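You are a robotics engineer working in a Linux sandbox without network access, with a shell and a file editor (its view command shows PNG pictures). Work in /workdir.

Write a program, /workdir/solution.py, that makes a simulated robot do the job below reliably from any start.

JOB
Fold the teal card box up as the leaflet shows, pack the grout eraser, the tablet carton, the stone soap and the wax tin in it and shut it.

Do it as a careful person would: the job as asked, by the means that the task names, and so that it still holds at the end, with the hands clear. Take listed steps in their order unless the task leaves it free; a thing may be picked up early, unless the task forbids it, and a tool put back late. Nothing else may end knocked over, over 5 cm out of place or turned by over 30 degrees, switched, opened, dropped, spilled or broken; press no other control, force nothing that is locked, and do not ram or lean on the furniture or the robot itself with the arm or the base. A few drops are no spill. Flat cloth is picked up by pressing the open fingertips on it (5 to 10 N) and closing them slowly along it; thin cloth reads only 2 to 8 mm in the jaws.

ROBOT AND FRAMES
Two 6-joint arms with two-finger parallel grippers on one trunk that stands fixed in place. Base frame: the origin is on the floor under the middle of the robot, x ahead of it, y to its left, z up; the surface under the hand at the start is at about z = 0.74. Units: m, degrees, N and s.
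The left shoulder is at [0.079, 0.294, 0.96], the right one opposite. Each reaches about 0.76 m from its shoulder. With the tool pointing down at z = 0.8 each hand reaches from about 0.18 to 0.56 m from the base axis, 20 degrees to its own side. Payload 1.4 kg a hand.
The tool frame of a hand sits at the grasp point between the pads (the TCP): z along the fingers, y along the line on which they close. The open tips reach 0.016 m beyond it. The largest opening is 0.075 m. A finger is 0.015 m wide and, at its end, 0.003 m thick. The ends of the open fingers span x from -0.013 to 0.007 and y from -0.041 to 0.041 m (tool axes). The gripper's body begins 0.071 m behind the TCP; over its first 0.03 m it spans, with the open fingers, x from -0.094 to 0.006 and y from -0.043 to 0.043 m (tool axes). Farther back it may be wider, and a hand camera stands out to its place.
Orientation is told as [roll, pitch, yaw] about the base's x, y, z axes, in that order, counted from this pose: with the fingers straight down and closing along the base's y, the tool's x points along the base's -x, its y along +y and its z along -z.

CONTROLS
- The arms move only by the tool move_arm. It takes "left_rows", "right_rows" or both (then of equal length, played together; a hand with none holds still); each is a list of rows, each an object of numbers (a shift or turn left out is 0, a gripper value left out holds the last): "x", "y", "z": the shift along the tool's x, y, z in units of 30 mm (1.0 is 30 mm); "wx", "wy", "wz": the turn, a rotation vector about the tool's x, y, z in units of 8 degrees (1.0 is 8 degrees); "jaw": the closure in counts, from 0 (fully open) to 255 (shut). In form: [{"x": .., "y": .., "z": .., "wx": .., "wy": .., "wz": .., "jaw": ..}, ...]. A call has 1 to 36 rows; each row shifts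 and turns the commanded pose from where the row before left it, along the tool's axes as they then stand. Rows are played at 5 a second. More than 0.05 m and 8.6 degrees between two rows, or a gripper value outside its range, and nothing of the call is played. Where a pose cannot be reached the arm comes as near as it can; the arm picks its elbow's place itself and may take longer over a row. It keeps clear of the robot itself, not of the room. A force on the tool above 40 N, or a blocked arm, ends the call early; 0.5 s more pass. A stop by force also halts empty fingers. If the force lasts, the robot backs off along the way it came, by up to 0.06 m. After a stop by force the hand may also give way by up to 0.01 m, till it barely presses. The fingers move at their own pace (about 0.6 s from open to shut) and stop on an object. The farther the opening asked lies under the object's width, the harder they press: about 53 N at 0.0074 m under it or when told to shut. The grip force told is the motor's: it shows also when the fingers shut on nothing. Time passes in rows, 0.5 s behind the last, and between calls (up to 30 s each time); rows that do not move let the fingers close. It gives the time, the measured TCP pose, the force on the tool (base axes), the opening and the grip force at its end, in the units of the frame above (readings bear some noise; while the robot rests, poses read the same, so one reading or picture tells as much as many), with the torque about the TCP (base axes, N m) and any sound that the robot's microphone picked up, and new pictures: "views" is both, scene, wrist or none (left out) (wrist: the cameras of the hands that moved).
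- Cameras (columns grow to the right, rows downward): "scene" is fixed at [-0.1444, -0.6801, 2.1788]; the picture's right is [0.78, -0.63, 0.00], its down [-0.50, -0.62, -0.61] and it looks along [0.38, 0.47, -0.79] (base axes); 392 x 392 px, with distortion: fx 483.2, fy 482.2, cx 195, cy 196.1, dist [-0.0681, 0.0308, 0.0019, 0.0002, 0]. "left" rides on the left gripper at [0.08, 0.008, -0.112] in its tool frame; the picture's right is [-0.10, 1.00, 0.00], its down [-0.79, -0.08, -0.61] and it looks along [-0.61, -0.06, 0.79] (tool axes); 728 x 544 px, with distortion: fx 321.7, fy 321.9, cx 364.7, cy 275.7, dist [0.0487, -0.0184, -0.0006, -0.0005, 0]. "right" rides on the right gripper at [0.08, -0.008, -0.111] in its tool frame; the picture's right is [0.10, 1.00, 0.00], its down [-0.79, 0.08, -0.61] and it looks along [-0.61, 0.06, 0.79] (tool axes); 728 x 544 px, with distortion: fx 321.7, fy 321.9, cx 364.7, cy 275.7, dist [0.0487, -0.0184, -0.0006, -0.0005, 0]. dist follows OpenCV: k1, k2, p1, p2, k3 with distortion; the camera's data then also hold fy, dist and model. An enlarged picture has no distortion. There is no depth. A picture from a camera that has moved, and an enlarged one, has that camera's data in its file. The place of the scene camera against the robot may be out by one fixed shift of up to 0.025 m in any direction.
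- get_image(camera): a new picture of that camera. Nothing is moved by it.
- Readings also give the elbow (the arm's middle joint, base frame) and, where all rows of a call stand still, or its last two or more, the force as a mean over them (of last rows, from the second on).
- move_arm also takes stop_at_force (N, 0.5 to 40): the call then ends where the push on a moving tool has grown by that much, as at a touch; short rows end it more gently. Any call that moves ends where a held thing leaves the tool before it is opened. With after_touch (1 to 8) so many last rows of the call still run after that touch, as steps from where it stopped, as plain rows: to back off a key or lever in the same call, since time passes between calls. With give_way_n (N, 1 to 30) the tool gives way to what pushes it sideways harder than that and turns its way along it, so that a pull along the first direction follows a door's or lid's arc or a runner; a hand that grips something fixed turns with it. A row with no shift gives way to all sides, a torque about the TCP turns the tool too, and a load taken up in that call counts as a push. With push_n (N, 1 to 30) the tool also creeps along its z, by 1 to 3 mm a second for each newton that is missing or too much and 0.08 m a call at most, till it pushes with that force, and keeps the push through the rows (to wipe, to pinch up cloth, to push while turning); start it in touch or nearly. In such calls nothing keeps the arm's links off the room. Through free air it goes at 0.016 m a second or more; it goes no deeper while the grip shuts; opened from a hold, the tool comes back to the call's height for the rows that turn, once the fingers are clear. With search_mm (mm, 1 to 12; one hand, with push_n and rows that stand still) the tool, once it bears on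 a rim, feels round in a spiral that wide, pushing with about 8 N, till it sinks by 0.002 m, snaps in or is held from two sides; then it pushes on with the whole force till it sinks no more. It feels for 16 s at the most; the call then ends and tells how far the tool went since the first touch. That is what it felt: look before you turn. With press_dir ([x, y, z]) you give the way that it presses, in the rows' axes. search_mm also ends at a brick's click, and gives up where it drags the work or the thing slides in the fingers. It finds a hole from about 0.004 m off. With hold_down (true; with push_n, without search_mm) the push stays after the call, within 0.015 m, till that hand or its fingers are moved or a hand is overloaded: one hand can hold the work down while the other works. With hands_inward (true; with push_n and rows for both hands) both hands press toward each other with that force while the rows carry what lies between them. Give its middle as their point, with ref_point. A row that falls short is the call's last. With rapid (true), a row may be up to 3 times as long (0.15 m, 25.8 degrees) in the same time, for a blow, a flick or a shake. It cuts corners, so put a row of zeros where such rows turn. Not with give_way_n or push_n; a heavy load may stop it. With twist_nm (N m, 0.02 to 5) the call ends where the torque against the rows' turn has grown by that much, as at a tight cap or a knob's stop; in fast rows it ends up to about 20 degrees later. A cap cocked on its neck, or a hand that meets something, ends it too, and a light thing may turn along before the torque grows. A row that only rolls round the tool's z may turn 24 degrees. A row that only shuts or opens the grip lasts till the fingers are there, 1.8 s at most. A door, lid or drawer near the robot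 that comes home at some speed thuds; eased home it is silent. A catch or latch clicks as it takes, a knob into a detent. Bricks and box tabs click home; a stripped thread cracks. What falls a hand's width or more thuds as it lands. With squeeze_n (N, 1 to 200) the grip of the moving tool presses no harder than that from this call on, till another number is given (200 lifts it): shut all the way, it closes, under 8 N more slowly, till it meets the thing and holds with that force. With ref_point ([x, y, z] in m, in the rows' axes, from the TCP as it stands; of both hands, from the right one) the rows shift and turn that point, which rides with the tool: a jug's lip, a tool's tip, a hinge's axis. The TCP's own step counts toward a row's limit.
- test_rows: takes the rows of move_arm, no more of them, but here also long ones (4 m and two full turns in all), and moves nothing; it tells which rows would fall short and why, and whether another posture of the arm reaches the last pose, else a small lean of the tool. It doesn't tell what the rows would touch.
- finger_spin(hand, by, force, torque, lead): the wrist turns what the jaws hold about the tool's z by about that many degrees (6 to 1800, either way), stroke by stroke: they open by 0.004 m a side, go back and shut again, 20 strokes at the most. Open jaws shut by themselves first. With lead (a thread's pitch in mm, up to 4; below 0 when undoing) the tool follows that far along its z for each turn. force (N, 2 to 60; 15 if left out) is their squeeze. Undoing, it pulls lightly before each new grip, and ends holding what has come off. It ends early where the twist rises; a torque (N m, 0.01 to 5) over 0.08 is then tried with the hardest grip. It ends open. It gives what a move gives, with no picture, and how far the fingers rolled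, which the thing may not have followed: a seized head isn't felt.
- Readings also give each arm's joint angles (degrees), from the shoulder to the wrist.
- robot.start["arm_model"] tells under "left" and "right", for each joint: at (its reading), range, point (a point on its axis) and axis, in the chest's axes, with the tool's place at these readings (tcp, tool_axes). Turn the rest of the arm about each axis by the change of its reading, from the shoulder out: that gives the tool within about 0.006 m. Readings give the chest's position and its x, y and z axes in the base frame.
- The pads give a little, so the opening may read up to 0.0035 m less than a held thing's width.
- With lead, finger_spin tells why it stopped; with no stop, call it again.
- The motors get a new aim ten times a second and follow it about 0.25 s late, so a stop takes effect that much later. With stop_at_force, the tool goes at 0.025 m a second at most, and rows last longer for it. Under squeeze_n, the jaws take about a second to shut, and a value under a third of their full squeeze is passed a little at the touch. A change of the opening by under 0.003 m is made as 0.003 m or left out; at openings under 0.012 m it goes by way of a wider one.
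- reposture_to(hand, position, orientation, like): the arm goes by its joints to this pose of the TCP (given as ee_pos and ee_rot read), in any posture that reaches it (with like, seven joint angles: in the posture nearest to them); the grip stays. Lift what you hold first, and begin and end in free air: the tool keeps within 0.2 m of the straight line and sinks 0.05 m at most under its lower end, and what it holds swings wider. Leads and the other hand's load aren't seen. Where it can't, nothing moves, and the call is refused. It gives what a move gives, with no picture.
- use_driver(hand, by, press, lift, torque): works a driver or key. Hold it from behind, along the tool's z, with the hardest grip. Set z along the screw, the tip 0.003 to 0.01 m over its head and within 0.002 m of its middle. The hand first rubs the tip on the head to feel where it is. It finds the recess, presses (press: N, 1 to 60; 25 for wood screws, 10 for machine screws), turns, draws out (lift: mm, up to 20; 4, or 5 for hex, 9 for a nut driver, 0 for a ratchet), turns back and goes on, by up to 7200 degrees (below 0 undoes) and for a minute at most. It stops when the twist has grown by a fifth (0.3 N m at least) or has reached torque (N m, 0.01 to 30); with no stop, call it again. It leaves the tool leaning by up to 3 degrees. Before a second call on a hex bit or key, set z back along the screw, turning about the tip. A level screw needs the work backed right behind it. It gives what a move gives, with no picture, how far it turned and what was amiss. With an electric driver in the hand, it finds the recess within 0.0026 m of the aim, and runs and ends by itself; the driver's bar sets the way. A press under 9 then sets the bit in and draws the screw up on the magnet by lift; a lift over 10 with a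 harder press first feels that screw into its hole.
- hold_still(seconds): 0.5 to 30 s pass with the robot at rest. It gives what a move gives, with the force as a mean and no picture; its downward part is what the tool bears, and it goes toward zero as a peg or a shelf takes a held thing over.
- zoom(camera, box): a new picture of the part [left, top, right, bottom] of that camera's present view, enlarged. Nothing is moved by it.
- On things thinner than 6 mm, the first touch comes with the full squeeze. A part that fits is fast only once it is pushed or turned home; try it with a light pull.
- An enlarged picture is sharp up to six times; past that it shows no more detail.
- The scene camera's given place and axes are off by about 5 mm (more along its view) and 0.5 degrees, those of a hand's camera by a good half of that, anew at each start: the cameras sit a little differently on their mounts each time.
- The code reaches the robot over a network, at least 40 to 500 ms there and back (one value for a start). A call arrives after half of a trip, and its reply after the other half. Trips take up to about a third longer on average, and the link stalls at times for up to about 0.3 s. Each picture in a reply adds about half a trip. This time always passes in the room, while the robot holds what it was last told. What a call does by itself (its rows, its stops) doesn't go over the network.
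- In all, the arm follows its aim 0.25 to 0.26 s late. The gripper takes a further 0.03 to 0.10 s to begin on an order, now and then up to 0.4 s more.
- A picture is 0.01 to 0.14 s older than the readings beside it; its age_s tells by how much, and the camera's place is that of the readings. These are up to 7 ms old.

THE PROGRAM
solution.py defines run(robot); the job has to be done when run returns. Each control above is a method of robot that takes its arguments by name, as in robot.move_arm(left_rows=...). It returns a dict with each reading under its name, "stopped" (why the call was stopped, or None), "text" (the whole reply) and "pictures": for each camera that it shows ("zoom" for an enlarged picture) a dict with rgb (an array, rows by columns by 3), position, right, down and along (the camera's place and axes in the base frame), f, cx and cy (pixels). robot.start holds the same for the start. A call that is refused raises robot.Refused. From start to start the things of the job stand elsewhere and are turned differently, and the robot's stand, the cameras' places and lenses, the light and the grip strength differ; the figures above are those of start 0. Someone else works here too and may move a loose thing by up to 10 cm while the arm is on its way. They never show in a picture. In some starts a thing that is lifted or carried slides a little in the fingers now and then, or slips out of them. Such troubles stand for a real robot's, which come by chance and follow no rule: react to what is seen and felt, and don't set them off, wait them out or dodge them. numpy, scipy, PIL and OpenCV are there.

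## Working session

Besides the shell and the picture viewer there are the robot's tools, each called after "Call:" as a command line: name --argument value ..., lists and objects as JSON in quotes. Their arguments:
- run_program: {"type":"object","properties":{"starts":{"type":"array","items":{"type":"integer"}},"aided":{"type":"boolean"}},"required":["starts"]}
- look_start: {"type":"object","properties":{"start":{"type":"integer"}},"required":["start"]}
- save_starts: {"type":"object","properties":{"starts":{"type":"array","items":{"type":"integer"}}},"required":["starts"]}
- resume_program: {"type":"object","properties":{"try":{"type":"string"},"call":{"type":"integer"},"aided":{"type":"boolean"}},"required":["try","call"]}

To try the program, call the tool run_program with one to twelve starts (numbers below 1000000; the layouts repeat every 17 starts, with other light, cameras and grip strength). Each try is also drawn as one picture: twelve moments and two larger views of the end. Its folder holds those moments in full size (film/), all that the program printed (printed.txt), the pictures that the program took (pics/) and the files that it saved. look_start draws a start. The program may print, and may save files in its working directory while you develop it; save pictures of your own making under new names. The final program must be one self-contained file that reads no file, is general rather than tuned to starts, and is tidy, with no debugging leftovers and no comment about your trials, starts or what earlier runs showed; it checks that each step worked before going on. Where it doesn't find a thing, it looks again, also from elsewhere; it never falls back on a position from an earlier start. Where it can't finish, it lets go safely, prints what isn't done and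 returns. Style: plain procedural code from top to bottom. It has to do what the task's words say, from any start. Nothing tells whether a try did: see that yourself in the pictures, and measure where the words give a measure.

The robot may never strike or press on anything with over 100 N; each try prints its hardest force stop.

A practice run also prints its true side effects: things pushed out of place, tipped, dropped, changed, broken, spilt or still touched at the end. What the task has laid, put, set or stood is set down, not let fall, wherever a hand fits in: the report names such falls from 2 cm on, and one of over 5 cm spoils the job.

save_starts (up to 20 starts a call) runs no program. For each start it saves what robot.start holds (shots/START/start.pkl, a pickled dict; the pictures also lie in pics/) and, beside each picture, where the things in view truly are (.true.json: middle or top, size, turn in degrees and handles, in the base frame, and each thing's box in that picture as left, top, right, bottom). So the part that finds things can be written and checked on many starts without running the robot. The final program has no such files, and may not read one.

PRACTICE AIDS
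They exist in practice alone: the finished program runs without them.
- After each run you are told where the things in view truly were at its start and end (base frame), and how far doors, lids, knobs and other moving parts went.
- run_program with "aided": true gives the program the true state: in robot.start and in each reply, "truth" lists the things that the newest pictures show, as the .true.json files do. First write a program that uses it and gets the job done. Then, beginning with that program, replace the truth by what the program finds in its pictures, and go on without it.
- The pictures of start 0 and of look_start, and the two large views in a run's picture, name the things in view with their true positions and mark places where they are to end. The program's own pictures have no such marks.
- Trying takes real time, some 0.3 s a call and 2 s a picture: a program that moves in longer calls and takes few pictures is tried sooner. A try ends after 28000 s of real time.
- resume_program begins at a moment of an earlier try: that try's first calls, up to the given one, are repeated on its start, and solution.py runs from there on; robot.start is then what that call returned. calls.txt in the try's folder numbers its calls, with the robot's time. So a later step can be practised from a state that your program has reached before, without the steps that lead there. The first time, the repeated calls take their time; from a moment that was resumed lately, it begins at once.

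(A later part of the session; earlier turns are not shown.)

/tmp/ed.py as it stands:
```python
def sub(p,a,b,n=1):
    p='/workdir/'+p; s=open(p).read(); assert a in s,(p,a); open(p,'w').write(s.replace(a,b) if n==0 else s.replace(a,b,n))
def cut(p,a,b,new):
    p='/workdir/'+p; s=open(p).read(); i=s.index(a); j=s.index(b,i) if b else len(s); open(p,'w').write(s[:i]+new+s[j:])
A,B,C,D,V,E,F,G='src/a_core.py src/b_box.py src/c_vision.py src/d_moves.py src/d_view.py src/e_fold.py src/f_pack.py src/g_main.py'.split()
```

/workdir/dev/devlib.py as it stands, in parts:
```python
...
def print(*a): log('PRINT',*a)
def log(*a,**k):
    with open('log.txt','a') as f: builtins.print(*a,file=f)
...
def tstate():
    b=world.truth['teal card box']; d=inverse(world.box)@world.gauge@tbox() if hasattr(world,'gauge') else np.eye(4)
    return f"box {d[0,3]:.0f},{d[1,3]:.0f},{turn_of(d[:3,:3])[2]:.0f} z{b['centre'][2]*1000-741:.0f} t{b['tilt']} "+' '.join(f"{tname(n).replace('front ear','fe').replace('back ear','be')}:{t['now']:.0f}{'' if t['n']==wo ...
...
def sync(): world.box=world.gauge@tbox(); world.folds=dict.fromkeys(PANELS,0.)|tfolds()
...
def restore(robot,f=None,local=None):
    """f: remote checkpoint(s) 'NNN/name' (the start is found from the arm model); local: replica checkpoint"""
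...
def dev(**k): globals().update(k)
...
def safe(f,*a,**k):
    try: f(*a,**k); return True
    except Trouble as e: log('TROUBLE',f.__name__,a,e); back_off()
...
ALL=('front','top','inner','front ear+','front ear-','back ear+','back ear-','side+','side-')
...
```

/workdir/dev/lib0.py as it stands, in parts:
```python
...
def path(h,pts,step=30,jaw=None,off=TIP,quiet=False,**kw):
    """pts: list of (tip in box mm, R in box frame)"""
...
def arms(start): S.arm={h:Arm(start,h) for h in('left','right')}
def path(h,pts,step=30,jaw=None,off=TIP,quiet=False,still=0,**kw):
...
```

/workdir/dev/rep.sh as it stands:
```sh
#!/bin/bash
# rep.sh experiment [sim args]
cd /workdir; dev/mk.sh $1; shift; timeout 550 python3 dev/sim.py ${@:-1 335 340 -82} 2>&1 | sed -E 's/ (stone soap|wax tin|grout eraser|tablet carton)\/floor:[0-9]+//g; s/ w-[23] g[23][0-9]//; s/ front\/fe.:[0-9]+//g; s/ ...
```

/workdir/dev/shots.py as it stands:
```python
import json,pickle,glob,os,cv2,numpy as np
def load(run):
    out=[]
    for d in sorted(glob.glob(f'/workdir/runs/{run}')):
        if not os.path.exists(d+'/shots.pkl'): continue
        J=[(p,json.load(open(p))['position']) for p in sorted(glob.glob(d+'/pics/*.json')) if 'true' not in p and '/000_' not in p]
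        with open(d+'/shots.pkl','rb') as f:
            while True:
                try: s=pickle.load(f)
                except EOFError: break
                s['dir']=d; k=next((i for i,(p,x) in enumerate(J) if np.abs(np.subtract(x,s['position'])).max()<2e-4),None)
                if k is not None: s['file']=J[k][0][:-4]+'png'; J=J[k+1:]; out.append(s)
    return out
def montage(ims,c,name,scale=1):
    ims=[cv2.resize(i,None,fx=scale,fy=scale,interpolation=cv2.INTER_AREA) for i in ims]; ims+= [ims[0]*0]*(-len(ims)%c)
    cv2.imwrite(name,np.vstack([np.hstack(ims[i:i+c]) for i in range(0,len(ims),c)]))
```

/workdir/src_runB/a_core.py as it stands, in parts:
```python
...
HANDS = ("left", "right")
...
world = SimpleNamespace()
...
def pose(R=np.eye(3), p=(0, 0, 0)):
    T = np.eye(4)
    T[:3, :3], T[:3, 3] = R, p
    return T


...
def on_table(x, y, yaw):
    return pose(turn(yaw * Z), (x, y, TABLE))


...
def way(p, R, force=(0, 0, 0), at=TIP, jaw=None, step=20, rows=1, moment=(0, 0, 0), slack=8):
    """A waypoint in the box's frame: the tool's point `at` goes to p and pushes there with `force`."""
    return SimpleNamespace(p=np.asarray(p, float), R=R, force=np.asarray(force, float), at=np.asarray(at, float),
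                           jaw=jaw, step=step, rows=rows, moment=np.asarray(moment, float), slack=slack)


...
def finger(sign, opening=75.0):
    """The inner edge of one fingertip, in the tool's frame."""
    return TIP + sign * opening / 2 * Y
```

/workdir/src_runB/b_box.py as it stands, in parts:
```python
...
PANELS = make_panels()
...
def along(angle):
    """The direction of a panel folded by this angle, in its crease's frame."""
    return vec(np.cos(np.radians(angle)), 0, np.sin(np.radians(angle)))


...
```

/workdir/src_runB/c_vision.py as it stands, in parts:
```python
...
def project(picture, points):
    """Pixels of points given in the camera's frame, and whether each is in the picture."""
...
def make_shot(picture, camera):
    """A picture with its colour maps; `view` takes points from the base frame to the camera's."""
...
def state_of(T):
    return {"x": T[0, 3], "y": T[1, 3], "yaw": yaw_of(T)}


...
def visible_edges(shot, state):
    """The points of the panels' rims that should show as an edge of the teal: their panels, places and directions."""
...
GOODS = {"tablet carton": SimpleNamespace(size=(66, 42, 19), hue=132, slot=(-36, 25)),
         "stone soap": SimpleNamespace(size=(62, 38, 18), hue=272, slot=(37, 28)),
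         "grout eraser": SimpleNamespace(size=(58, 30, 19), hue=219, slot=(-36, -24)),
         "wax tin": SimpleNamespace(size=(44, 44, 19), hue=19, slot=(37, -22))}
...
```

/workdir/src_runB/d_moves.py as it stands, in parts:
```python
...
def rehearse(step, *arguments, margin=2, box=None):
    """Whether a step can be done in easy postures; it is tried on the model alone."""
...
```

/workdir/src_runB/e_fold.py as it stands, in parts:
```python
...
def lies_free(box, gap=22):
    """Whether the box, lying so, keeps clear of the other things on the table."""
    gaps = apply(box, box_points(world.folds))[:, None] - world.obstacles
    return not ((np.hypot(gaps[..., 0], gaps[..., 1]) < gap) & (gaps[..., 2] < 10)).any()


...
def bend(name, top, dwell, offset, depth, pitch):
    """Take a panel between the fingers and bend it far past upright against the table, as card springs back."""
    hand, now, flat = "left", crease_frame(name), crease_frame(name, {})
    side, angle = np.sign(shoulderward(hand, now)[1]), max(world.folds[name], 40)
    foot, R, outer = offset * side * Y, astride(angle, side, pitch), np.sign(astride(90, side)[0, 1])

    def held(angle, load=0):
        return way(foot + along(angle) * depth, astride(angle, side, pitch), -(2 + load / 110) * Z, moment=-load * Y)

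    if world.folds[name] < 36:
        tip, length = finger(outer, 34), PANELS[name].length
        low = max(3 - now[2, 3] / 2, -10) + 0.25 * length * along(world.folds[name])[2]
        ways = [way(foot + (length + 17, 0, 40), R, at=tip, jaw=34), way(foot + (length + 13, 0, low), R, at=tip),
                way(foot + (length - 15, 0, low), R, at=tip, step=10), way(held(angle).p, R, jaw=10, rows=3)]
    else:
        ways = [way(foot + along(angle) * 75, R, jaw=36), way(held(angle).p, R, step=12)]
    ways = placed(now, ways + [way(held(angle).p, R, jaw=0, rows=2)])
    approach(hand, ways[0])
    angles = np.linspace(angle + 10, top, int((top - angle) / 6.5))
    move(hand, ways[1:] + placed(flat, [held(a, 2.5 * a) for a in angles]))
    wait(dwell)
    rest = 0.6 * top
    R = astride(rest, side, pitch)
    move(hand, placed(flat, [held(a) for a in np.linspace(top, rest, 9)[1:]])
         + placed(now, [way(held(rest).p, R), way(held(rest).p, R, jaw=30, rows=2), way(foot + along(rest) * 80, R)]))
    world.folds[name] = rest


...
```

View /tmp/m.png

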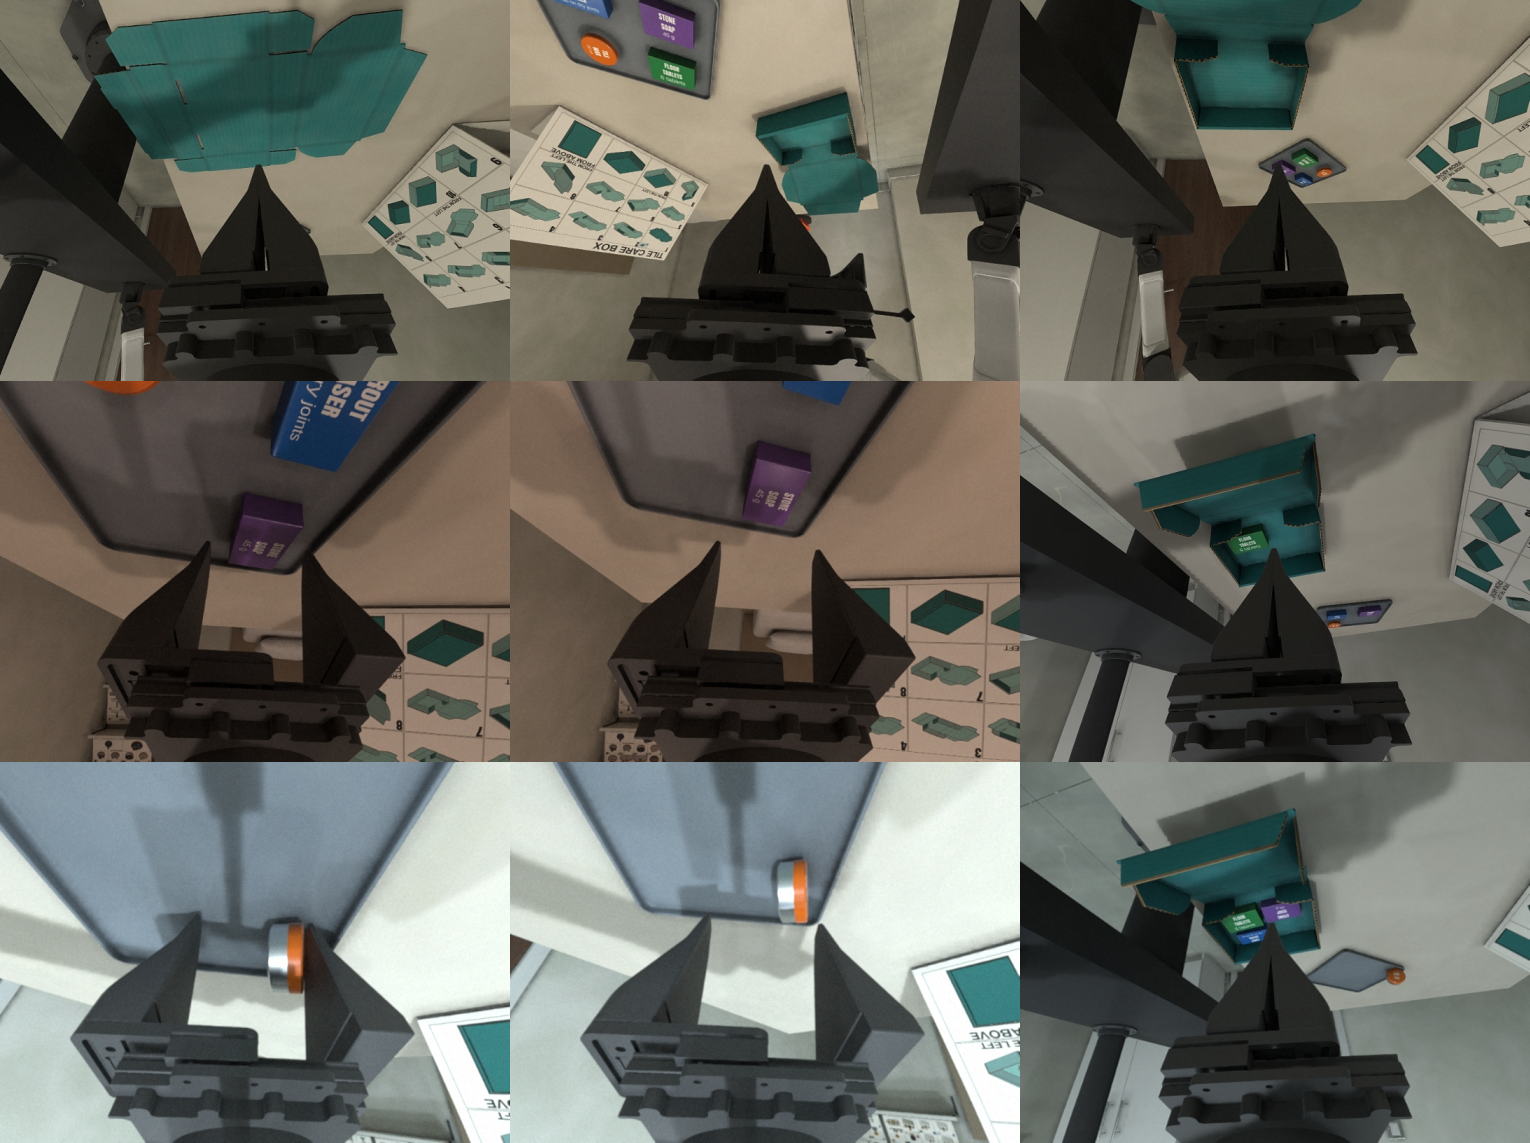

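```bash
cd /workdir; cat > /tmp/v2.py <<'E'
exec(open('dev/shots.py').read()); import glob
exec(''.join(open(f).read() for f in sorted(glob.glob('src/[a-y]_*.py'))))
np.set_printoptions(precision=2,suppress=True,linewidth=200)
for d in sorted(glob.glob('runs/049_*')+glob.glob('runs/051_*')):
    S=load(d[5:]); out=''
    for hand in HANDS:
        G=[];H={n:[] for n in GOODS}
        L=[s for s in S if s['hand']==hand and s['tag'] in('tray','hover','cal')]
        for s in L[::max(1,len(L)//12)]:
            rgb=cv2.imread(s['file'])[...,::-1].astype(np.float32)
            g=np.median(rgb[440:530,290:440].reshape(-1,3),0); g=rgb[440:530,290:440].reshape(-1,3).mean(0); G.append(g)
        if not G: continue
        G=np.array(G); r=G/G.mean(1)[:,None]
        out+=f' {hand[0]} L{G.mean():3.0f} {r.mean(0)} sd{r.std(0).max():.3f}'
    print(d[5:],out)
E
timeout 500 python3 /tmp/v2.py
```

```text
049_start51  l L 30 [1.01 1.01 0.98] sd0.013 r L 32 [1.01 1.01 0.97] sd0.009
049_start52  l L 33 [1.03 1.01 0.95] sd0.013 r L 29 [0.98 1.02 0.99] sd0.008
049_start54  l L 33 [1.04 1.01 0.95] sd0.019 r L 26 [1.05 1.01 0.94] sd0.014
049_start56  l L 25 [0.97 1.03 0.99] sd0.015 r L 26 [0.93 1.03 1.04] sd0.007
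049_start57  l L 25 [1.07 0.99 0.94] sd0.017 r L 26 [1.05 1.   0.95] sd0.017
049_start59  l L 29 [0.99 1.02 0.99] sd0.018 r L 32 [1.01 1.02 0.98] sd0.010
049_start60  l L 24 [0.97 1.02 1.01] sd0.014 r L 28 [1.   1.01 0.99] sd0.008
049_start61  l L 29 [1.07 1.03 0.9 ] sd0.016 r L 30 [1.09 1.02 0.89] sd0.006
049_start63  l L 34 [0.94 0.99 1.07] sd0.008 r L 37 [0.92 0.99 1.09] sd0.007
049_start64  l L 32 [1.   1.02 0.98] sd0.013 r L 45 [0.99 1.02 0.99] sd0.012
049_start66  l L 28 [0.99 1.02 0.99] sd0.012 r L 27 [1.01 0.99 0.99] sd0.008
049_start71  l L 28 [1.   1.03 0.97] sd0.015 r L 29 [0.99 1.05 0.96] sd0.009
051_start101  l L 32 [1.06 1.03 0.91] sd0.013 r L 31 [1.04 1.03 0.93] sd0.007
051_start54  l L 32 [1.04 1.01 0.95] sd0.016 r L 26 [1.05 1.01 0.94] sd0.012
051_start56  l L 24 [0.98 1.03 0.99] sd0.013 r L 26 [0.92 1.03 1.04] sd0.007
051_start59  l L 28 [1.   1.02 0.98] sd0.016 r L 33 [1.   1.02 0.98] sd0.008
051_start61  l L 29 [1.07 1.03 0.9 ] sd0.016 r L 31 [1.09 1.02 0.89] sd0.007
051_start87  l L 29 [0.98 1.02 1.  ] sd0.015 r L 24 [0.98 1.01 1.01] sd0.009
051_start89  l L 32 [1.06 1.03 0.91] sd0.019 r L 30 [1.07 1.02 0.92] sd0.009
051_start91  l L 27 [1.01 1.01 0.97] sd0.015 r L 28 [1.19 0.97 0.84] sd0.024
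051_start92  l L 23 [1.01 1.03 0.96] sd0.010 r L 30 [0.99 1.02 0.99] sd0.012
051_start95  l L 38 [0.94 1.03 1.03] sd0.010 r L 63 [0.93 1.02 1.05] sd0.006
051_start96  l L 25 [1.   1.01 0.98] sd0.007 r L 29 [1.05 1.   0.95] sd0.009
051_start99  l L 27 [0.98 1.   1.02] sd0.013 r L 26 [1. 1. 1.] sd0.011
```

```bash
cd /workdir; head -3 runs/051_start61/log.txt | cut -c1-200; cat > /tmp/v3.py <<'E'
exec(open('dev/shots.py').read()); import glob
exec(''.join(open(f).read() for f in sorted(glob.glob('src/[a-y]_*.py'))))
np.set_printoptions(precision=1,suppress=True,linewidth=200)
S=load('051_start61'); ims=[]
for n in (232,234,283,285):
    s=[s for s in S if s['n']==n][0]; rgb=cv2.imread(s['file'])
    shot=make_shot(s['picture']|{'rgb':rgb[...,::-1].copy()},s['camera'])
    b=s['truth']['teal card box']; box=s['gauge']@on_table(b['centre'][0]*1000,b['centre'][1]*1000,b['yaw'])
    F=dict.fromkeys(PANELS,90.)|{'back':0 if n<280 else 36,'lid':0,'flap':0,'wing+':0,'wing-':0}
    _,_,pts,_,_=visible_edges(shot,F|state_of(box)); px=project(shot.picture,pts)[0]
    rgb=np.clip(rgb*1.6,0,255).astype(np.uint8)
    for p in px: cv2.circle(rgb,tuple(int(round(v)) for v in p),1,(0,0,255),-1)
    ims.append(rgb[:400]); print(np.degrees(s['q']))
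montage(ims,2,'/tmp/m.png')
E
timeout 100 python3 /tmp/v3.py
```

```text
gauge [0.  0.  1.1] [-10.5   1.2   0. ] t 36.8
  GOODS carton[-6. -1.]-1 soap[-7. -1.]-1 eraser[-8. -1.]0 tin[-5. -2.]0 | eraser[369. -87.   4.]-152t0 carton[247. -72.   4.]-152t0 soap[ 281. -134.    4.]-152t0 tin[335. -25.   4.]118t0 t 43.8 n 33
  TRAY [-6. -1.] 0 true [ 530. -154.] 46.0
[  8.2 -19.9 130.5  47.3  86.4 -11.3]
[ 36.7  -5.4 107.7  73.  108.7  76.4]
[ -6.7 -12.8 102.9  77.7  71.6 -64.9]
[19.4  0.  99.8 70.2 93.6 19.1]
```

View /tmp/m.png

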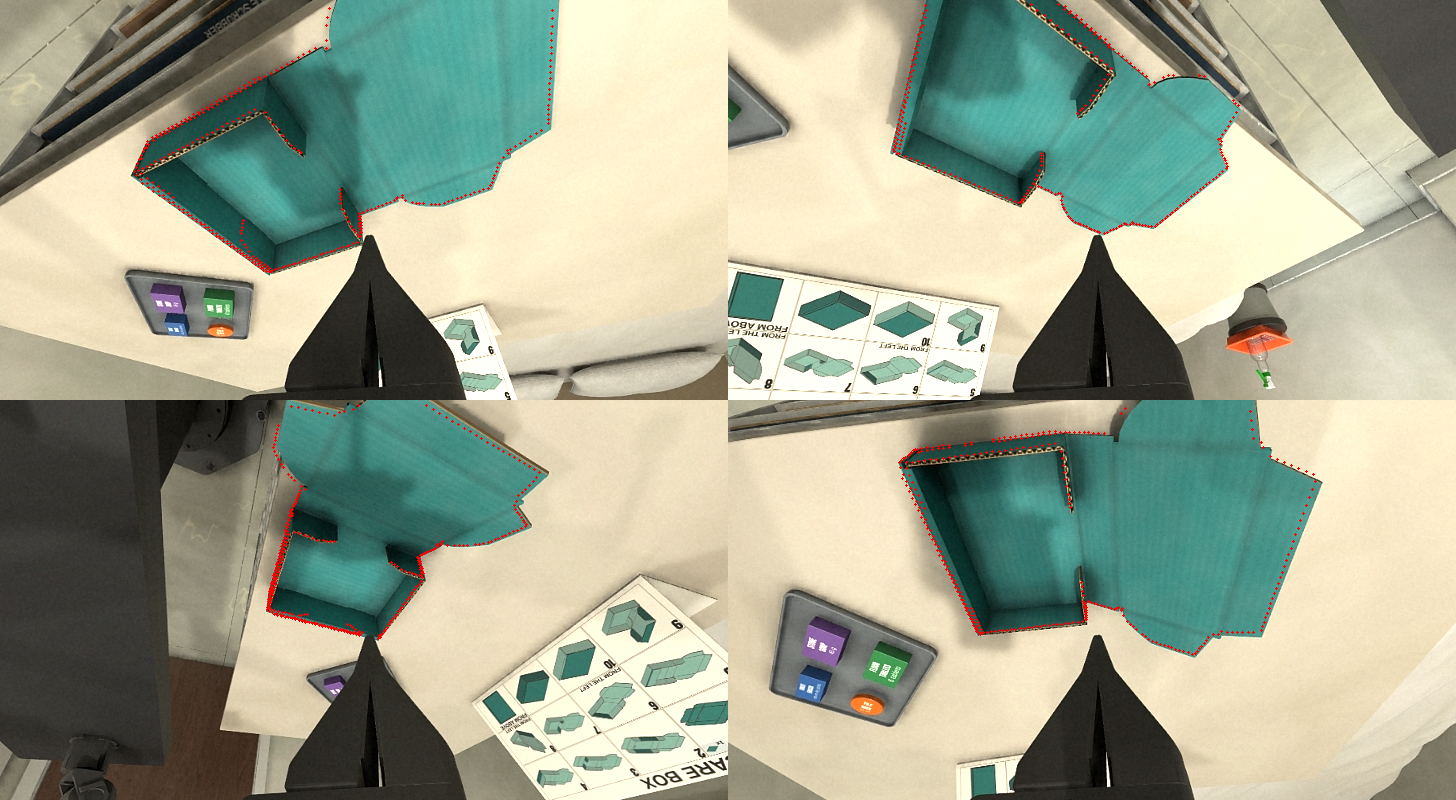

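```bash
cd /workdir; for d in runs/051_*; do echo "== $d $(grep gauge $d/log.txt | cut -c1-60)"; grep -E "PRINT|VISIONFAIL" $d/log.txt | cut -c7-170 | uniq -c | head -8; grep SURVEY $d/log.txt | sed -E 's/.* sh ([0-9.,]*) .*/\1/' | tr '\n' ' '; echo; done
```

```text
== runs/051_start101 gauge [0.  0.  0.6] [-16.9   4.7   0. ] t 38.2
      6 Trouble with locking the front wall: there is no room.
      1 Stopped, as locking the front wall didn't succeed. Not done: fold and lock the front wall; raise the back wall; fold the lid's wings and flap; pack the goods; shut 
0.77 0.78 0.65 0.63 0.69 0.56 0.64 0.57 0.66 0.72 0.67 0.62 0.64 0.73 0.67 0.58 
== runs/051_start54 gauge [0.  0.  0.8] [-12.5   2.1   0. ] t 34.7
      6 Trouble with folding a wing: stopped in row 9 (left hand): the held thing left the tool; the commanded pose is now the measured one.
      2 Trouble with folding the flap: stopped in row 9 (left hand): the held thing left the tool; the commanded pose is now the measured one.
0.74 0.60 0.82 0.77 0.68 0.64 0.59 0.60 0.47 0.66 0.67 0.62 0.74 0.76 0.62 0.56 0.59 0.56 0.53 0.56 0.59 0.54 0.58 0.56 0.63 0.54 0.51 0.58 0.66 0.48 0.51 0.40,0.55 0.55 0.60 0.51 0.34,0.47 0.38,0.37 
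== runs/051_start56 gauge [ 0.   0.  -0.3] [-5.  -0.1  0. ] t 41.7
      1 Trouble with folding a wing: stopped in row 9 (left hand): the held thing left the tool; the commanded pose is now the measured one.
0.81 0.66 0.86 0.64 0.67 0.76 0.64 0.81 0.69 0.61 0.60 0.46 0.71 0.57 0.72 0.76 0.62 0.61 0.58 0.56 0.58 0.66 0.53 0.65 0.53 0.61 0.56 0.60 0.61 0.39,0.17,0.37 
== runs/051_start59 gauge [0.  0.  0.1] [-5.8  2.8  0. ] t 43.4
      4 Trouble with folding a wing: stopped in row 9 (left hand): the held thing left the tool; the commanded pose is now the measured one.
0.60 0.77 0.77 0.78 0.73 0.77 0.64 0.69 0.56 0.63 0.51 0.71 0.70 0.71 0.74 0.70 0.61 0.54 0.53 0.52 0.57 0.54 0.46 0.44 0.57 0.54 0.54 0.62 0.62 0.65 0.68 0.45 
== runs/051_start61 gauge [0.  0.  1.1] [-10.5   1.2   0. ] t 36.8
      2 FAIL the box isn't to be made out
      1 Stopped, as the box isn't to be made out. Not done: raise the back wall; fold the lid's wings and flap; pack the goods; shut the lid; put the tray back.
0.72 0.74 0.55 0.58 0.66 0.46 0.28,0.49 0.28,0.46 0.28,0.43 0.23,0.30,0.29,0.31 0.22,0.42 0.12,0.20,0.20,0.25 
== runs/051_start87 gauge [ 0.   0.  -0.2] [-5.5 -2.9  0. ] t 51.9
      1 Trouble with moving the box: stopped in row 19 (left hand): the force on the tool passed its limit at 40 N (the readings are from after the stop); the commanded pos
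      1 Trouble with folding a wing: stopped in row 9 (left hand): the held thing left the tool; the commanded pose is now the measured one.
0.71 0.71,0.68 0.66 0.69 0.53 0.56 0.44 0.60 0.61 0.69 0.64 0.62 0.59 0.63 0.55 0.56 0.54 0.54 0.56 0.58 0.58 0.65 0.65 0.64 0.35,0.53 
== runs/051_start89 gauge [0.  0.  0.1] [ 0.6 -0.   0. ] t 43.4
      2 Trouble with folding a wing: stopped in row 9 (left hand): the held thing left the tool; the commanded pose is now the measured one.
0.60 0.50 0.62 0.61 0.59 0.57 0.68 0.71 0.60 0.62 0.52 0.58 0.38,0.58 0.58 0.55 0.54 0.54 0.58 0.55 0.62 0.65 0.64 0.62 0.33,0.42 
== runs/051_start91 gauge [ 0.   0.  -0.6] [-0.4  0.8  0. ] t 50.4
      1 Trouble with raising a side: stopped in row 9 (left hand): the force on the tool passed its limit at 40 N (the readings are from after the stop); the commanded pose
      5 Trouble with packing the stone soap: the stone soap has been moved.
      1 Stopped, as packing the stone soap didn't succeed. Not done: pack the goods; shut the lid; put the tray back.
0.69 0.58 0.75 0.64 0.46 0.74 0.57 0.75 0.66 0.74 0.72 0.69 0.59 0.68 0.54 0.56 0.38,0.66 0.59 0.47 0.64 0.59 0.65 0.69 0.63 0.65 
== runs/051_start92 gauge [0.  0.  0.2] [5.3 2.4 0. ] t 49.1
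0.58 0.74 0.71 0.71 0.63 0.55 0.65 0.65 0.63 0.65 0.53 0.55 0.65 0.47 0.68 0.66 0.70 0.75 0.62 0.61 0.52 0.53 0.55 0.49 0.60 0.56 0.52 0.48 0.57 0.48 0.54 0.38,0.44 
== runs/051_start95 gauge [0.  0.  0.8] [-10.8   2.6   0. ] t 37.4
      5 Trouble with packing the wax tin: the wax tin has been moved.
      1 Stopped, as packing the wax tin didn't succeed. Not done: pack the goods; shut the lid; put the tray back.
0.66 0.67 0.66 0.49 0.65 0.51 0.60 0.70 0.73 0.66 0.58 0.37,0.56 0.41,0.52 0.56 0.54 0.50 0.42 0.49 0.47 0.45 0.47 0.53 0.55 0.56 0.62 0.47 
== runs/051_start96 gauge [0.  0.  0.5] [8.3 0.8 0. ] t 39.7
0.82 0.68 0.79 0.76 0.50 0.63 0.47 0.66 0.78 0.69 0.75 0.72 0.64 0.59 0.58 0.39,0.65 0.50 0.58 0.51 0.56 0.57 0.61 0.60 0.61 0.56 
== runs/051_start99 gauge [0.  0.  0.2] [-3.2  3.7  0. ] t 51.2
      1 Trouble with moving the box: stopped in row 4 (left hand): the force on the tool passed its limit at 40 N (the readings are from after the stop); the commanded pose
      2 Trouble with folding a wing: stopped in row 9 (left hand): the held thing left the tool; the commanded pose is now the measured one.
      1 Trouble with folding the flap: stopped in row 9 (left hand): the held thing left the tool; the commanded pose is now the measured one.
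0.74 0.70 0.70 0.72 0.77 0.71 0.65 0.61 0.53 0.47 0.70 0.65 0.68 0.71 0.51 0.54 0.56 0.60 0.57 0.64 0.55 0.59 0.59 0.57 0.53 0.51 0.49 0.51 0.54 0.53 
```

```bash
cd /workdir; cat dev/reach.py | head -20; cat > dev/room.py <<'E'
exec(open('/workdir/dev/reach.py').read())
import builtins,sys,time,os,glob,pickle; print=builtins.print
f=sorted(glob.glob('runs/051_start101/ck_n*.pkl'),key=os.path.getmtime)
d=pickle.load(open('runs/051_start101/ck_n150.pkl','rb')); d.pop('n'); vars(world).update(d); world.rehearsal=0
print(world.obstacles[:,1].max(),world.folds)
def why(step,place,margin):
    kept = world.arms, world.box, world.folds, world.obstacles, world.rehearsal
    world.folds = dict(world.folds); world.arms = {hand: SimpleNamespace(**vars(arm)) for hand, arm in world.arms.items()}
    world.box, world.rehearsal = on_table(*place), margin
    import traceback
    try: step(); return 'ok'
    except Trouble as t: return [f.name+':'+str(f.lineno) for f in traceback.extract_tb(t.__traceback__)][1:3]
    finally: world.arms, world.box, world.folds, world.obstacles, world.rehearsal = kept
for yaw in (-21,-11,-1,9,19):
  for y in (132,162,192,222):
    print(yaw,y,[(int(lies_free(on_table(x,y,yaw))),''.join('#' if rehearse(lock_front,margin=m,box=on_table(x,y,yaw)) else '.' for m in (2,4,7))) for x in (318,338,358,378,398)],why(lock_front,(338,y,yaw),4))
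E
timeout 200 python3 dev/room.py
```

```text
import runpy,pickle,numpy as np
G=runpy.run_path('/workdir/solution.py')['run'].__globals__; globals().update({k:v for k,v in G.items() if k[0]!='_'})
class R: start=pickle.load(open('/workdir/shots/6/start.pkl','rb'))
begin(R)
def ok(h,box,ws,margin=3):
    a=world.arms[h]; q=a.zero; Q=[]
    for w in ws:
        Rr=box[:3,:3]@w.R; q,e=solve_joints(a,pose(Rr,apply(box,w.p)-Rr@w.at),q,60,np.radians(margin)); Q.append(np.degrees(q))
        if e>0.5 or not np.radians(22)<q[2]<np.radians(150): return None
    return np.array(Q)
def B(x,y,yaw): return pose(turn(Z*yaw),(x,y,740))
def J(h,box,w):
    a=world.arms[h]; L=a.limits.copy(); a.limits=np.radians([[-170,170],[-88,118],[2,175],[-170,170],[-30,210],[-270,270]]); R=box[:3,:3]@w.R
    q,e=solve_joints(a,pose(R,apply(box,w.p)-R@w.at),a.zero,100); a.limits=L; T=chain(a,q)[0]
    return ' '.join(f'{x:4.0f}'+('!' if not l[0]+.05<np.radians(x)<l[1]-.05 else ' ') for x,l in zip(np.degrees(q),L))+f' e{e:.0f} mot{apply(T,(-44.5,0,-125))[0]:.0f} cam{apply(T,(100,0,-112)).round()}'
27.301535688644663 {'floor': 0.0, 'front': np.float64(38.48000350374102), 'top': np.float64(13.876988533350524), 'inner': np.float64(-9.344752674129353), 'back': 0.0, 'lid': 0.0, 'flap': 0.0, 'side+': np.float64(88.92159994630917), 'front ear+': np.float64(90.87447700844002), 'back ear+': np.float64(-14.443720799388357), 'wing+': 0.0, 'side-': np.float64(88.41391695356145), 'front ear-': np.float64(92.51048813223255), 'back ear-': np.float64(-11.690233250473433), 'wing-': 0.0}
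-21 132 [(0, '...'), (0, '...'), (0, '...'), (1, '...'), (1, '...')] ['lock_front:1395', 'move:1970']
-21 162 [(1, '...'), (1, '...'), (1, '...'), (1, '#..'), (1, '...')] ['lock_front:1395', 'move:1970']
-21 192 [(1, '...'), (1, '...'), (1, '...'), (1, '...'), (1, '...')] ['lock_front:1395', 'move:1970']
-21 222 [(1, '...'), (1, '...'), (1, '...'), (1, '...'), (1, '...')] ['lock_front:1395', 'move:1970']
-11 132 [(0, '...'), (0, '...'), (1, '...'), (1, '...'), (1, '...')] ['lock_front:1395', 'move:1970']
-11 162 [(1, '...'), (1, '...'), (1, '...'), (1, '...'), (1, '...')] ['lock_front:1395', 'move:1970']
-11 192 [(1, '...'), (1, '...'), (1, '...'), (1, '...'), (1, '...')] ['lock_front:1398', 'pinch_front:1367']
-11 222 [(1, '...'), (1, '...'), (1, '...'), (1, '...'), (1, '...')] ['lock_front:1397', 'insist:942']
-1 132 [(0, '...'), (1, '...'), (1, '...'), (1, '...'), (1, '...')] ['lock_front:1395', 'move:1970']
-1 162 [(1, '...'), (1, '...'), (1, '...'), (1, '...'), (1, '...')] ['lock_front:1395', 'move:1970']
-1 192 [(1, '...'), (1, '...'), (1, '...'), (1, '...'), (1, '...')] ['lock_front:1395', 'move:1970']
-1 222 [(1, '...'), (1, '...'), (1, '...'), (1, '...'), (1, '...')] ['lock_front:1396', 'insist:942']
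9 132 [(1, '...'), (1, '...'), (1, '...'), (0, '...'), (0, '...')] ['lock_front:1395', 'move:1970']
9 162 [(1, '...'), (1, '...'), (1, '...'), (1, '...'), (1, '...')] ['lock_front:1395', 'move:1970']
9 192 [(1, '...'), (1, '...'), (1, '...'), (1, '...'), (1, '...')] ['lock_front:1395', 'move:1970']
9 222 [(1, '...'), (1, '...'), (1, '...'), (1, '...'), (1, '...')] ['lock_front:1396', 'insist:942']
19 132 [(0, '...'), (0, '##.'), (0, '...'), (0, '...'), (0, '...')] ok
19 162 [(1, '...'), (1, '...'), (1, '...'), (1, '...'), (1, '...')] ['lock_front:1397', 'insist:942']
19 192 [(1, '...'), (1, '...'), (1, '...'), (1, '...'), (1, '...')] ['lock_front:1396', 'insist:942']
19 222 [(1, '...'), (1, '...'), (1, '...'), (1, '...'), (1, '...')] ['lock_front:1395', 'move:1970']
```

```bash
cd /workdir; for s in 54 59; do grep -E " bend |SURVEY" runs/051_start$s/log.txt | sed -n '/back:3/,$p' | head -24 | cut -c1-200 | sed -E 's/ z-?0 t0//; s/ inner:[0-9?]*//; s/ top:[0-9?]*//; s/\| err.*//'; echo; done; for s in 92 96 89; do grep TRAY runs/051_start$s/log.txt; done; for s in 87 99; do grep -B3 -A2 "PRINT Trouble with moving" runs/051_start$s/log.txt | cut -c1-200; done
```

```text
  SURVEY [350. 129.] -9 box 3,-1,1 back:36 lid:6? 
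  SURVEY [318. 298.] -91 box 0,1,-0 back:36 
244 bend l [-65 195 10] e[-29 -29 79] r[23 -111 -35] F[3 -2 0] w11 g1 | box 14,2,3 z6 t3 back:36 wing-:9 | 
  SURVEY [315. 284.] -87 box 14,-1,4 back:37 wing-:5 
254 bend l [-65 195 10] e[-28 -35 80] r[24 -111 -36] F[0 1 0] w11 g1 | box 13,-0,3 z7 t4 back:35 wing-:10 | 
  SURVEY [308. 271.] -81 box 13,-6,6 back:37 wing-:5 
264 bend l [-65 195 10] e[-31 -34 80] r[24 -110 -37] F[1 0 -2] w10 g2 | box 11,-1,3 z6 t4 back:36 wing-:10 | 
  SURVEY [307. 259.] -80 box 12,-2,2 back:37 wing-:7 
274 bend l [-65 195 10] e[0 -1 0] r[0 1 -1] F[-2 -3 5] w2 g54 | box -8,11,-2 z36 t32 back:32 wing-:155 | 
276 bend l [-79 120 142] e[-1 1 0] r[0 0 0] F[0 2 -1] w30 g0 | box -6,0,-1 back:32 wing-:93 | 
  SURVEY [304. 265.] -81 box -6,0,-1 back:32 wing-:93 
282 bend l [65 195 10] e[30 -25 73] r[20 111 30] F[0 0 1] w8 g7 | box -8,4,-1 z8 t4 back:31 wing-:93 wing+:16 | 
  SURVEY [303. 275.] -83 box -9,2,-2 back:37 wing-:93 wing+:3 
292 bend l [65 195 10] e[31 -35 81] r[24 110 37] F[-1 -2 0] w9 g6 | box -7,-2,-1 z6 t4 back:36 wing-:93 wing+:14 | 
  SURVEY [296. 283.] -86 box -8,-7,-3 back:37 wing-:93 wing+:4 
302 bend l [65 195 10] e[31 -34 81] r[24 110 36] F[-1 -2 1] w9 g4 | box -7,-2,-2 z6 t4 back:35 wing-:93 wing+:16 | 
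  SURVEY [287. 291.] -91 box -8,-9,-5 back:37 wing-:93 wing+:6 
312 bend l [65 195 10] e[2 -4 -2] r[-1 0 0] F[0 -1 3] w2 g56 | box 2,11,1 z36 t32 back:32 wing-:93 wing+:154 | 
314 bend l [79 120 142] e[1 0 1] r[0 0 0] F[0 2 -2] w30 g0 | box -1,-2,0 back:34 wing-:93 wing+:92 | 
  SURVEY [284. 293.] -91 box -1,-2,0 back:34 wing-:93 wing+:92 
  SURVEY [369. 133.] -1 box 1,3,1 back:34 wing-:93 wing+:92? 
328 bend l [-18 227 19] e[0 -17 95] r[-40 0 1] F[0 0 -1] w8 g8 | box 0,-6,-0 z1 t0 back:34 wing-:93 lid:2 flap:20 wing+:92 | 
  SURVEY [366. 126.] -2 box 0,-7,-0 back:35 wing-:93 flap:6 wing+:92 
338 bend l [-18 227 19] e[0 -20 99] r[-39 0 0] F[2 0 0] w10 g10 | box 1,-10,-1 z1 t0 back:35 wing-:93 lid:2 flap:16 wing+:92 | 

  SURVEY [363. 124.] 0 box 1,-3,0 back:37? lid:7? 
  SURVEY [305. 299.] -91 box -2,-6,-1 back:36 
246 bend l [-65 195 10] e[-32 -33 80] r[24 -110 -36] F[2 -2 1] w10 g1 | box 13,-1,2 z8 t5 back:35 wing-:4 | 
  SURVEY [302. 285.] -87 box 13,-2,3 back:37 wing-:4 
256 bend l [-65 195 10] e[-30 -31 79] r[23 -110 -36] F[2 -1 -1] w10 g4 | box 8,-0,1 z6 t4 back:34 wing-:13 | 
  SURVEY [295. 275.] -84 box 8,-5,3 back:37 wing-:7 
266 bend l [-65 195 10] e[-30 -33 81] r[24 -110 -37] F[-1 0 -1] w10 g2 | box 9,-1,2 z6 t4 back:35 wing-:14 | 
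  SURVEY [289. 264.] -79 box 9,-7,5 back:37 wing-:8 
276 bend l [-65 195 10] e[1 2 0] r[1 1 -1] F[0 -1 5] w2 g39 | box 1,14,0 z36 t32 back:32 wing-:155 | 
278 bend l [-79 120 142] e[-1 -1 0] r[0 0 0] F[-1 1 0] w30 g0 | box -1,-8,0 back:33 wing-:92 | 
  SURVEY [280. 263.] -79 box -1,-8,0 back:33 wing-:92 
284 bend l [65 195 10] e[28 -26 69] r[20 112 31] F[-1 1 -1] w8 g9 | box -12,1,-2 z11 t5 back:32 wing-:92 wing+:16 | 
  SURVEY [274. 277.] -82 box -16,-1,-3 back:34 wing-:92 wing+:4 
294 bend l [65 195 10] e[-1 3 1] r[1 0 0] F[-1 -2 5] w2 g33 | box -3,21,-2 z35 t31 back:31 wing-:92 wing+:154 | 
296 bend l [79 130 137] e[-1 0 2] r[0 0 0] F[0 1 0] w30 g0 | box -2,-2,-1 back:32 wing-:92 wing+:92 | 
  SURVEY [271. 278.] -83 box -2,-2,-1 back:32 wing-:92 wing+:92 
  SURVEY [360. 131.] -2 box -4,2,-1 back:33 wing-:92? wing+:92 
310 bend l [-18 227 19] e[-1 0 2] r[0 0 0] F[0 -1 8] w2 g60 | box 1,11,-0 z36 t32 back:32 wing-:92 flap:114 wing+:92 | 
312 bend l [-18 194 169] e[1 0 2] r[0 0 0] F[-2 0 -2] w30 g0 | box 3,-3,1 back:33 wing-:92 flap:60 wing+:92 | 
  SURVEY [363. 128.] -1 box 3,-3,1 back:33 wing-:92 flap:60 wing+:92 
  SURVEY [363. 128.] -1 box -0,1,0 back:33 wing-:92 flap:60? wing+:92? 
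  SURVEY [363. 128.] -1 box -1,1,-0 back:33 wing-:92? flap:60? wing+:92 
  SURVEY [363. 128.] -1 box -1,1,0 back:33 wing-:92? flap:60? wing+:92? 
  SURVEY [363. 126.] -2 box -1,-1,-1 back:33 wing-:92? flap:60? wing+:92? 

  TRAY [-2. -3.] 0 true [466. -84.] -54.0
  TRAY [-4. -3.] 0 true [ 433. -123.] -41.0
  TRAY [-5.  1.] 0 true [ 374. -142.] 23.0
  SURVEY [387. 316.] -117 box 24,6,-5 z0 t0  | err 0.4,-2.3,0.2  sh 0.71 t 81.4 n 44
   TEXT stopped in row 19 (left hand): the force on the tool passed its limit at 40 N (the readings are from after the stop); the commanded pose is now the measured one
46 drag l [39 -122 45] e[-39 2 -42] r[1 3 1] F[0 1 0] w0 g0 | box 86,23,25 z1 t0  | 
PRINT Trouble with moving the box: stopped in row 19 (left hand): the force on the tool passed its limit at 40 N (the readings are from after the stop); the commanded pose is now the measured one.
47 back_off l [0 -120 3] e[1 0 0] r[0 0 0] F[1 0 1] w0 g0 | box 86,23,25 z1 t0  | 
48 back_off l [0 -120 15] e[2 -1 0] r[0 -1 0] F[0 0 -2] w0 g0 | box 86,23,25 z1 t0  | 
  SURVEY [467. 270.] 8 box -2,-8,8 z1 t0  | err 0.2,-1.4,-0.7  sh 0.74 t 80.9 n 44
   TEXT stopped in row 4 (left hand): the force on the tool passed its limit at 40 N (the readings are from after the stop); the commanded pose is now the measured one
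46 drag l [-83 -111 45] e[220 25 -34] r[0 0 0] F[-4 1 1] w0 g0 | box 0,-1,-1 z1 t0  | 
PRINT Trouble with moving the box: stopped in row 4 (left hand): the force on the tool passed its limit at 40 N (the readings are from after the stop); the commanded pose is now the measured one.
47 back_off l [137 -86 11] e[4 0 6] r[0 -1 0] F[-4 0 0] w0 g0 | box 0,-1,-1 z1 t0  | 
48 back_off l [137 -86 23] e[3 -1 8] r[0 -1 0] F[-4 0 0] w0 g0 | box 0,-1,-1 z1 t0  | 
```

```bash
cd /workdir; cat > dev/w1.py <<'E'
import os
def run(robot):
    restore(robot); dev(QUIET=True,HIDE=ALL); sync()
    e=eval(os.environ.get('ERR','0,0,0,0')); world.box=world.box@pose(p=e[:3]); world.folds['back']+=e[3]
    safe(bend_up,'wing-',154,2,-10,19); log(tstate())
E
cat > /tmp/w.sh <<'E'
for e in 0,0,0,0 0,0,8,0 0,0,12,0 0,0,-8,0 0,0,-12,0 4,0,8,0 -4,0,8,0; do echo -n "ERR $e: "; ERR=$e W=160 dev/rep.sh dev/w1.py 1 305 300 -90 side+=90 side-=90 fe+=90 fe-=90 front=90 top=90 inner=90 be+=88 be-=88 back=36 | grep -v " sim " | tail -2 | tr '\n' ' '; echo; done
E
bash /tmp/w.sh
cat > /tmp/e4.py <<'E'
exec(open('/tmp/ed.py').read())
sub(E,'''        tip, length = finger(outer, 34), PANELS[name].length
        low = max(3 - now[2, 3] / 2, -10) + 0.25 * length * along(world.folds[name])[2]
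        ways = [way(foot + (length + 17, 0, 40), R, at=tip, jaw=34),''','''        length, room = PANELS[name].length, min(now[2, 3] / 2 - 3, 20)
        low, opening = 0.25 * length * along(world.folds[name])[2] - room, max(34, 2.6 * room)
        tip = finger(outer, opening)
        ways = [way(foot + (length + 17, 0, 40), R, at=tip, jaw=opening),''')
E
python3 /tmp/e4.py; bash /tmp/w.sh
```

```text
ERR 0,0,0,0: box 3,0,-0 back:33 wing-:83 
ERR 0,0,8,0: box 18,-18,-19 back:33 lid:-3 
ERR 0,0,12,0: box 16,-19,-19 back:33 lid:-3 
ERR 0,0,-8,0: box 2,2,-1 back:33 wing-:83 
ERR 0,0,-12,0: box 2,4,-2 back:33 wing-:83 lid:3 
ERR 4,0,8,0: box 15,-22,-20 back:33 lid:-3 
ERR -4,0,8,0: box 20,-20,-19 back:33 lid:-3 
ERR 0,0,0,0: box 2,2,-1 back:33 wing-:83 lid:-2 
ERR 0,0,8,0: box 4,4,-1 back:33 wing-:82 lid:2 
ERR 0,0,12,0: box 2,-9,-2 back:33 wing-:81 lid:-3 
ERR 0,0,-8,0: box 3,-7,-1 back:32 wing-:83 lid:-3 
ERR 0,0,-12,0: box 5,-7,-1 back:33 wing-:78 lid:-3 
ERR 4,0,8,0: box 5,2,-2 back:33 wing-:81 
ERR -4,0,8,0: box 4,1,-1 back:33 wing-:82 lid:2 
```

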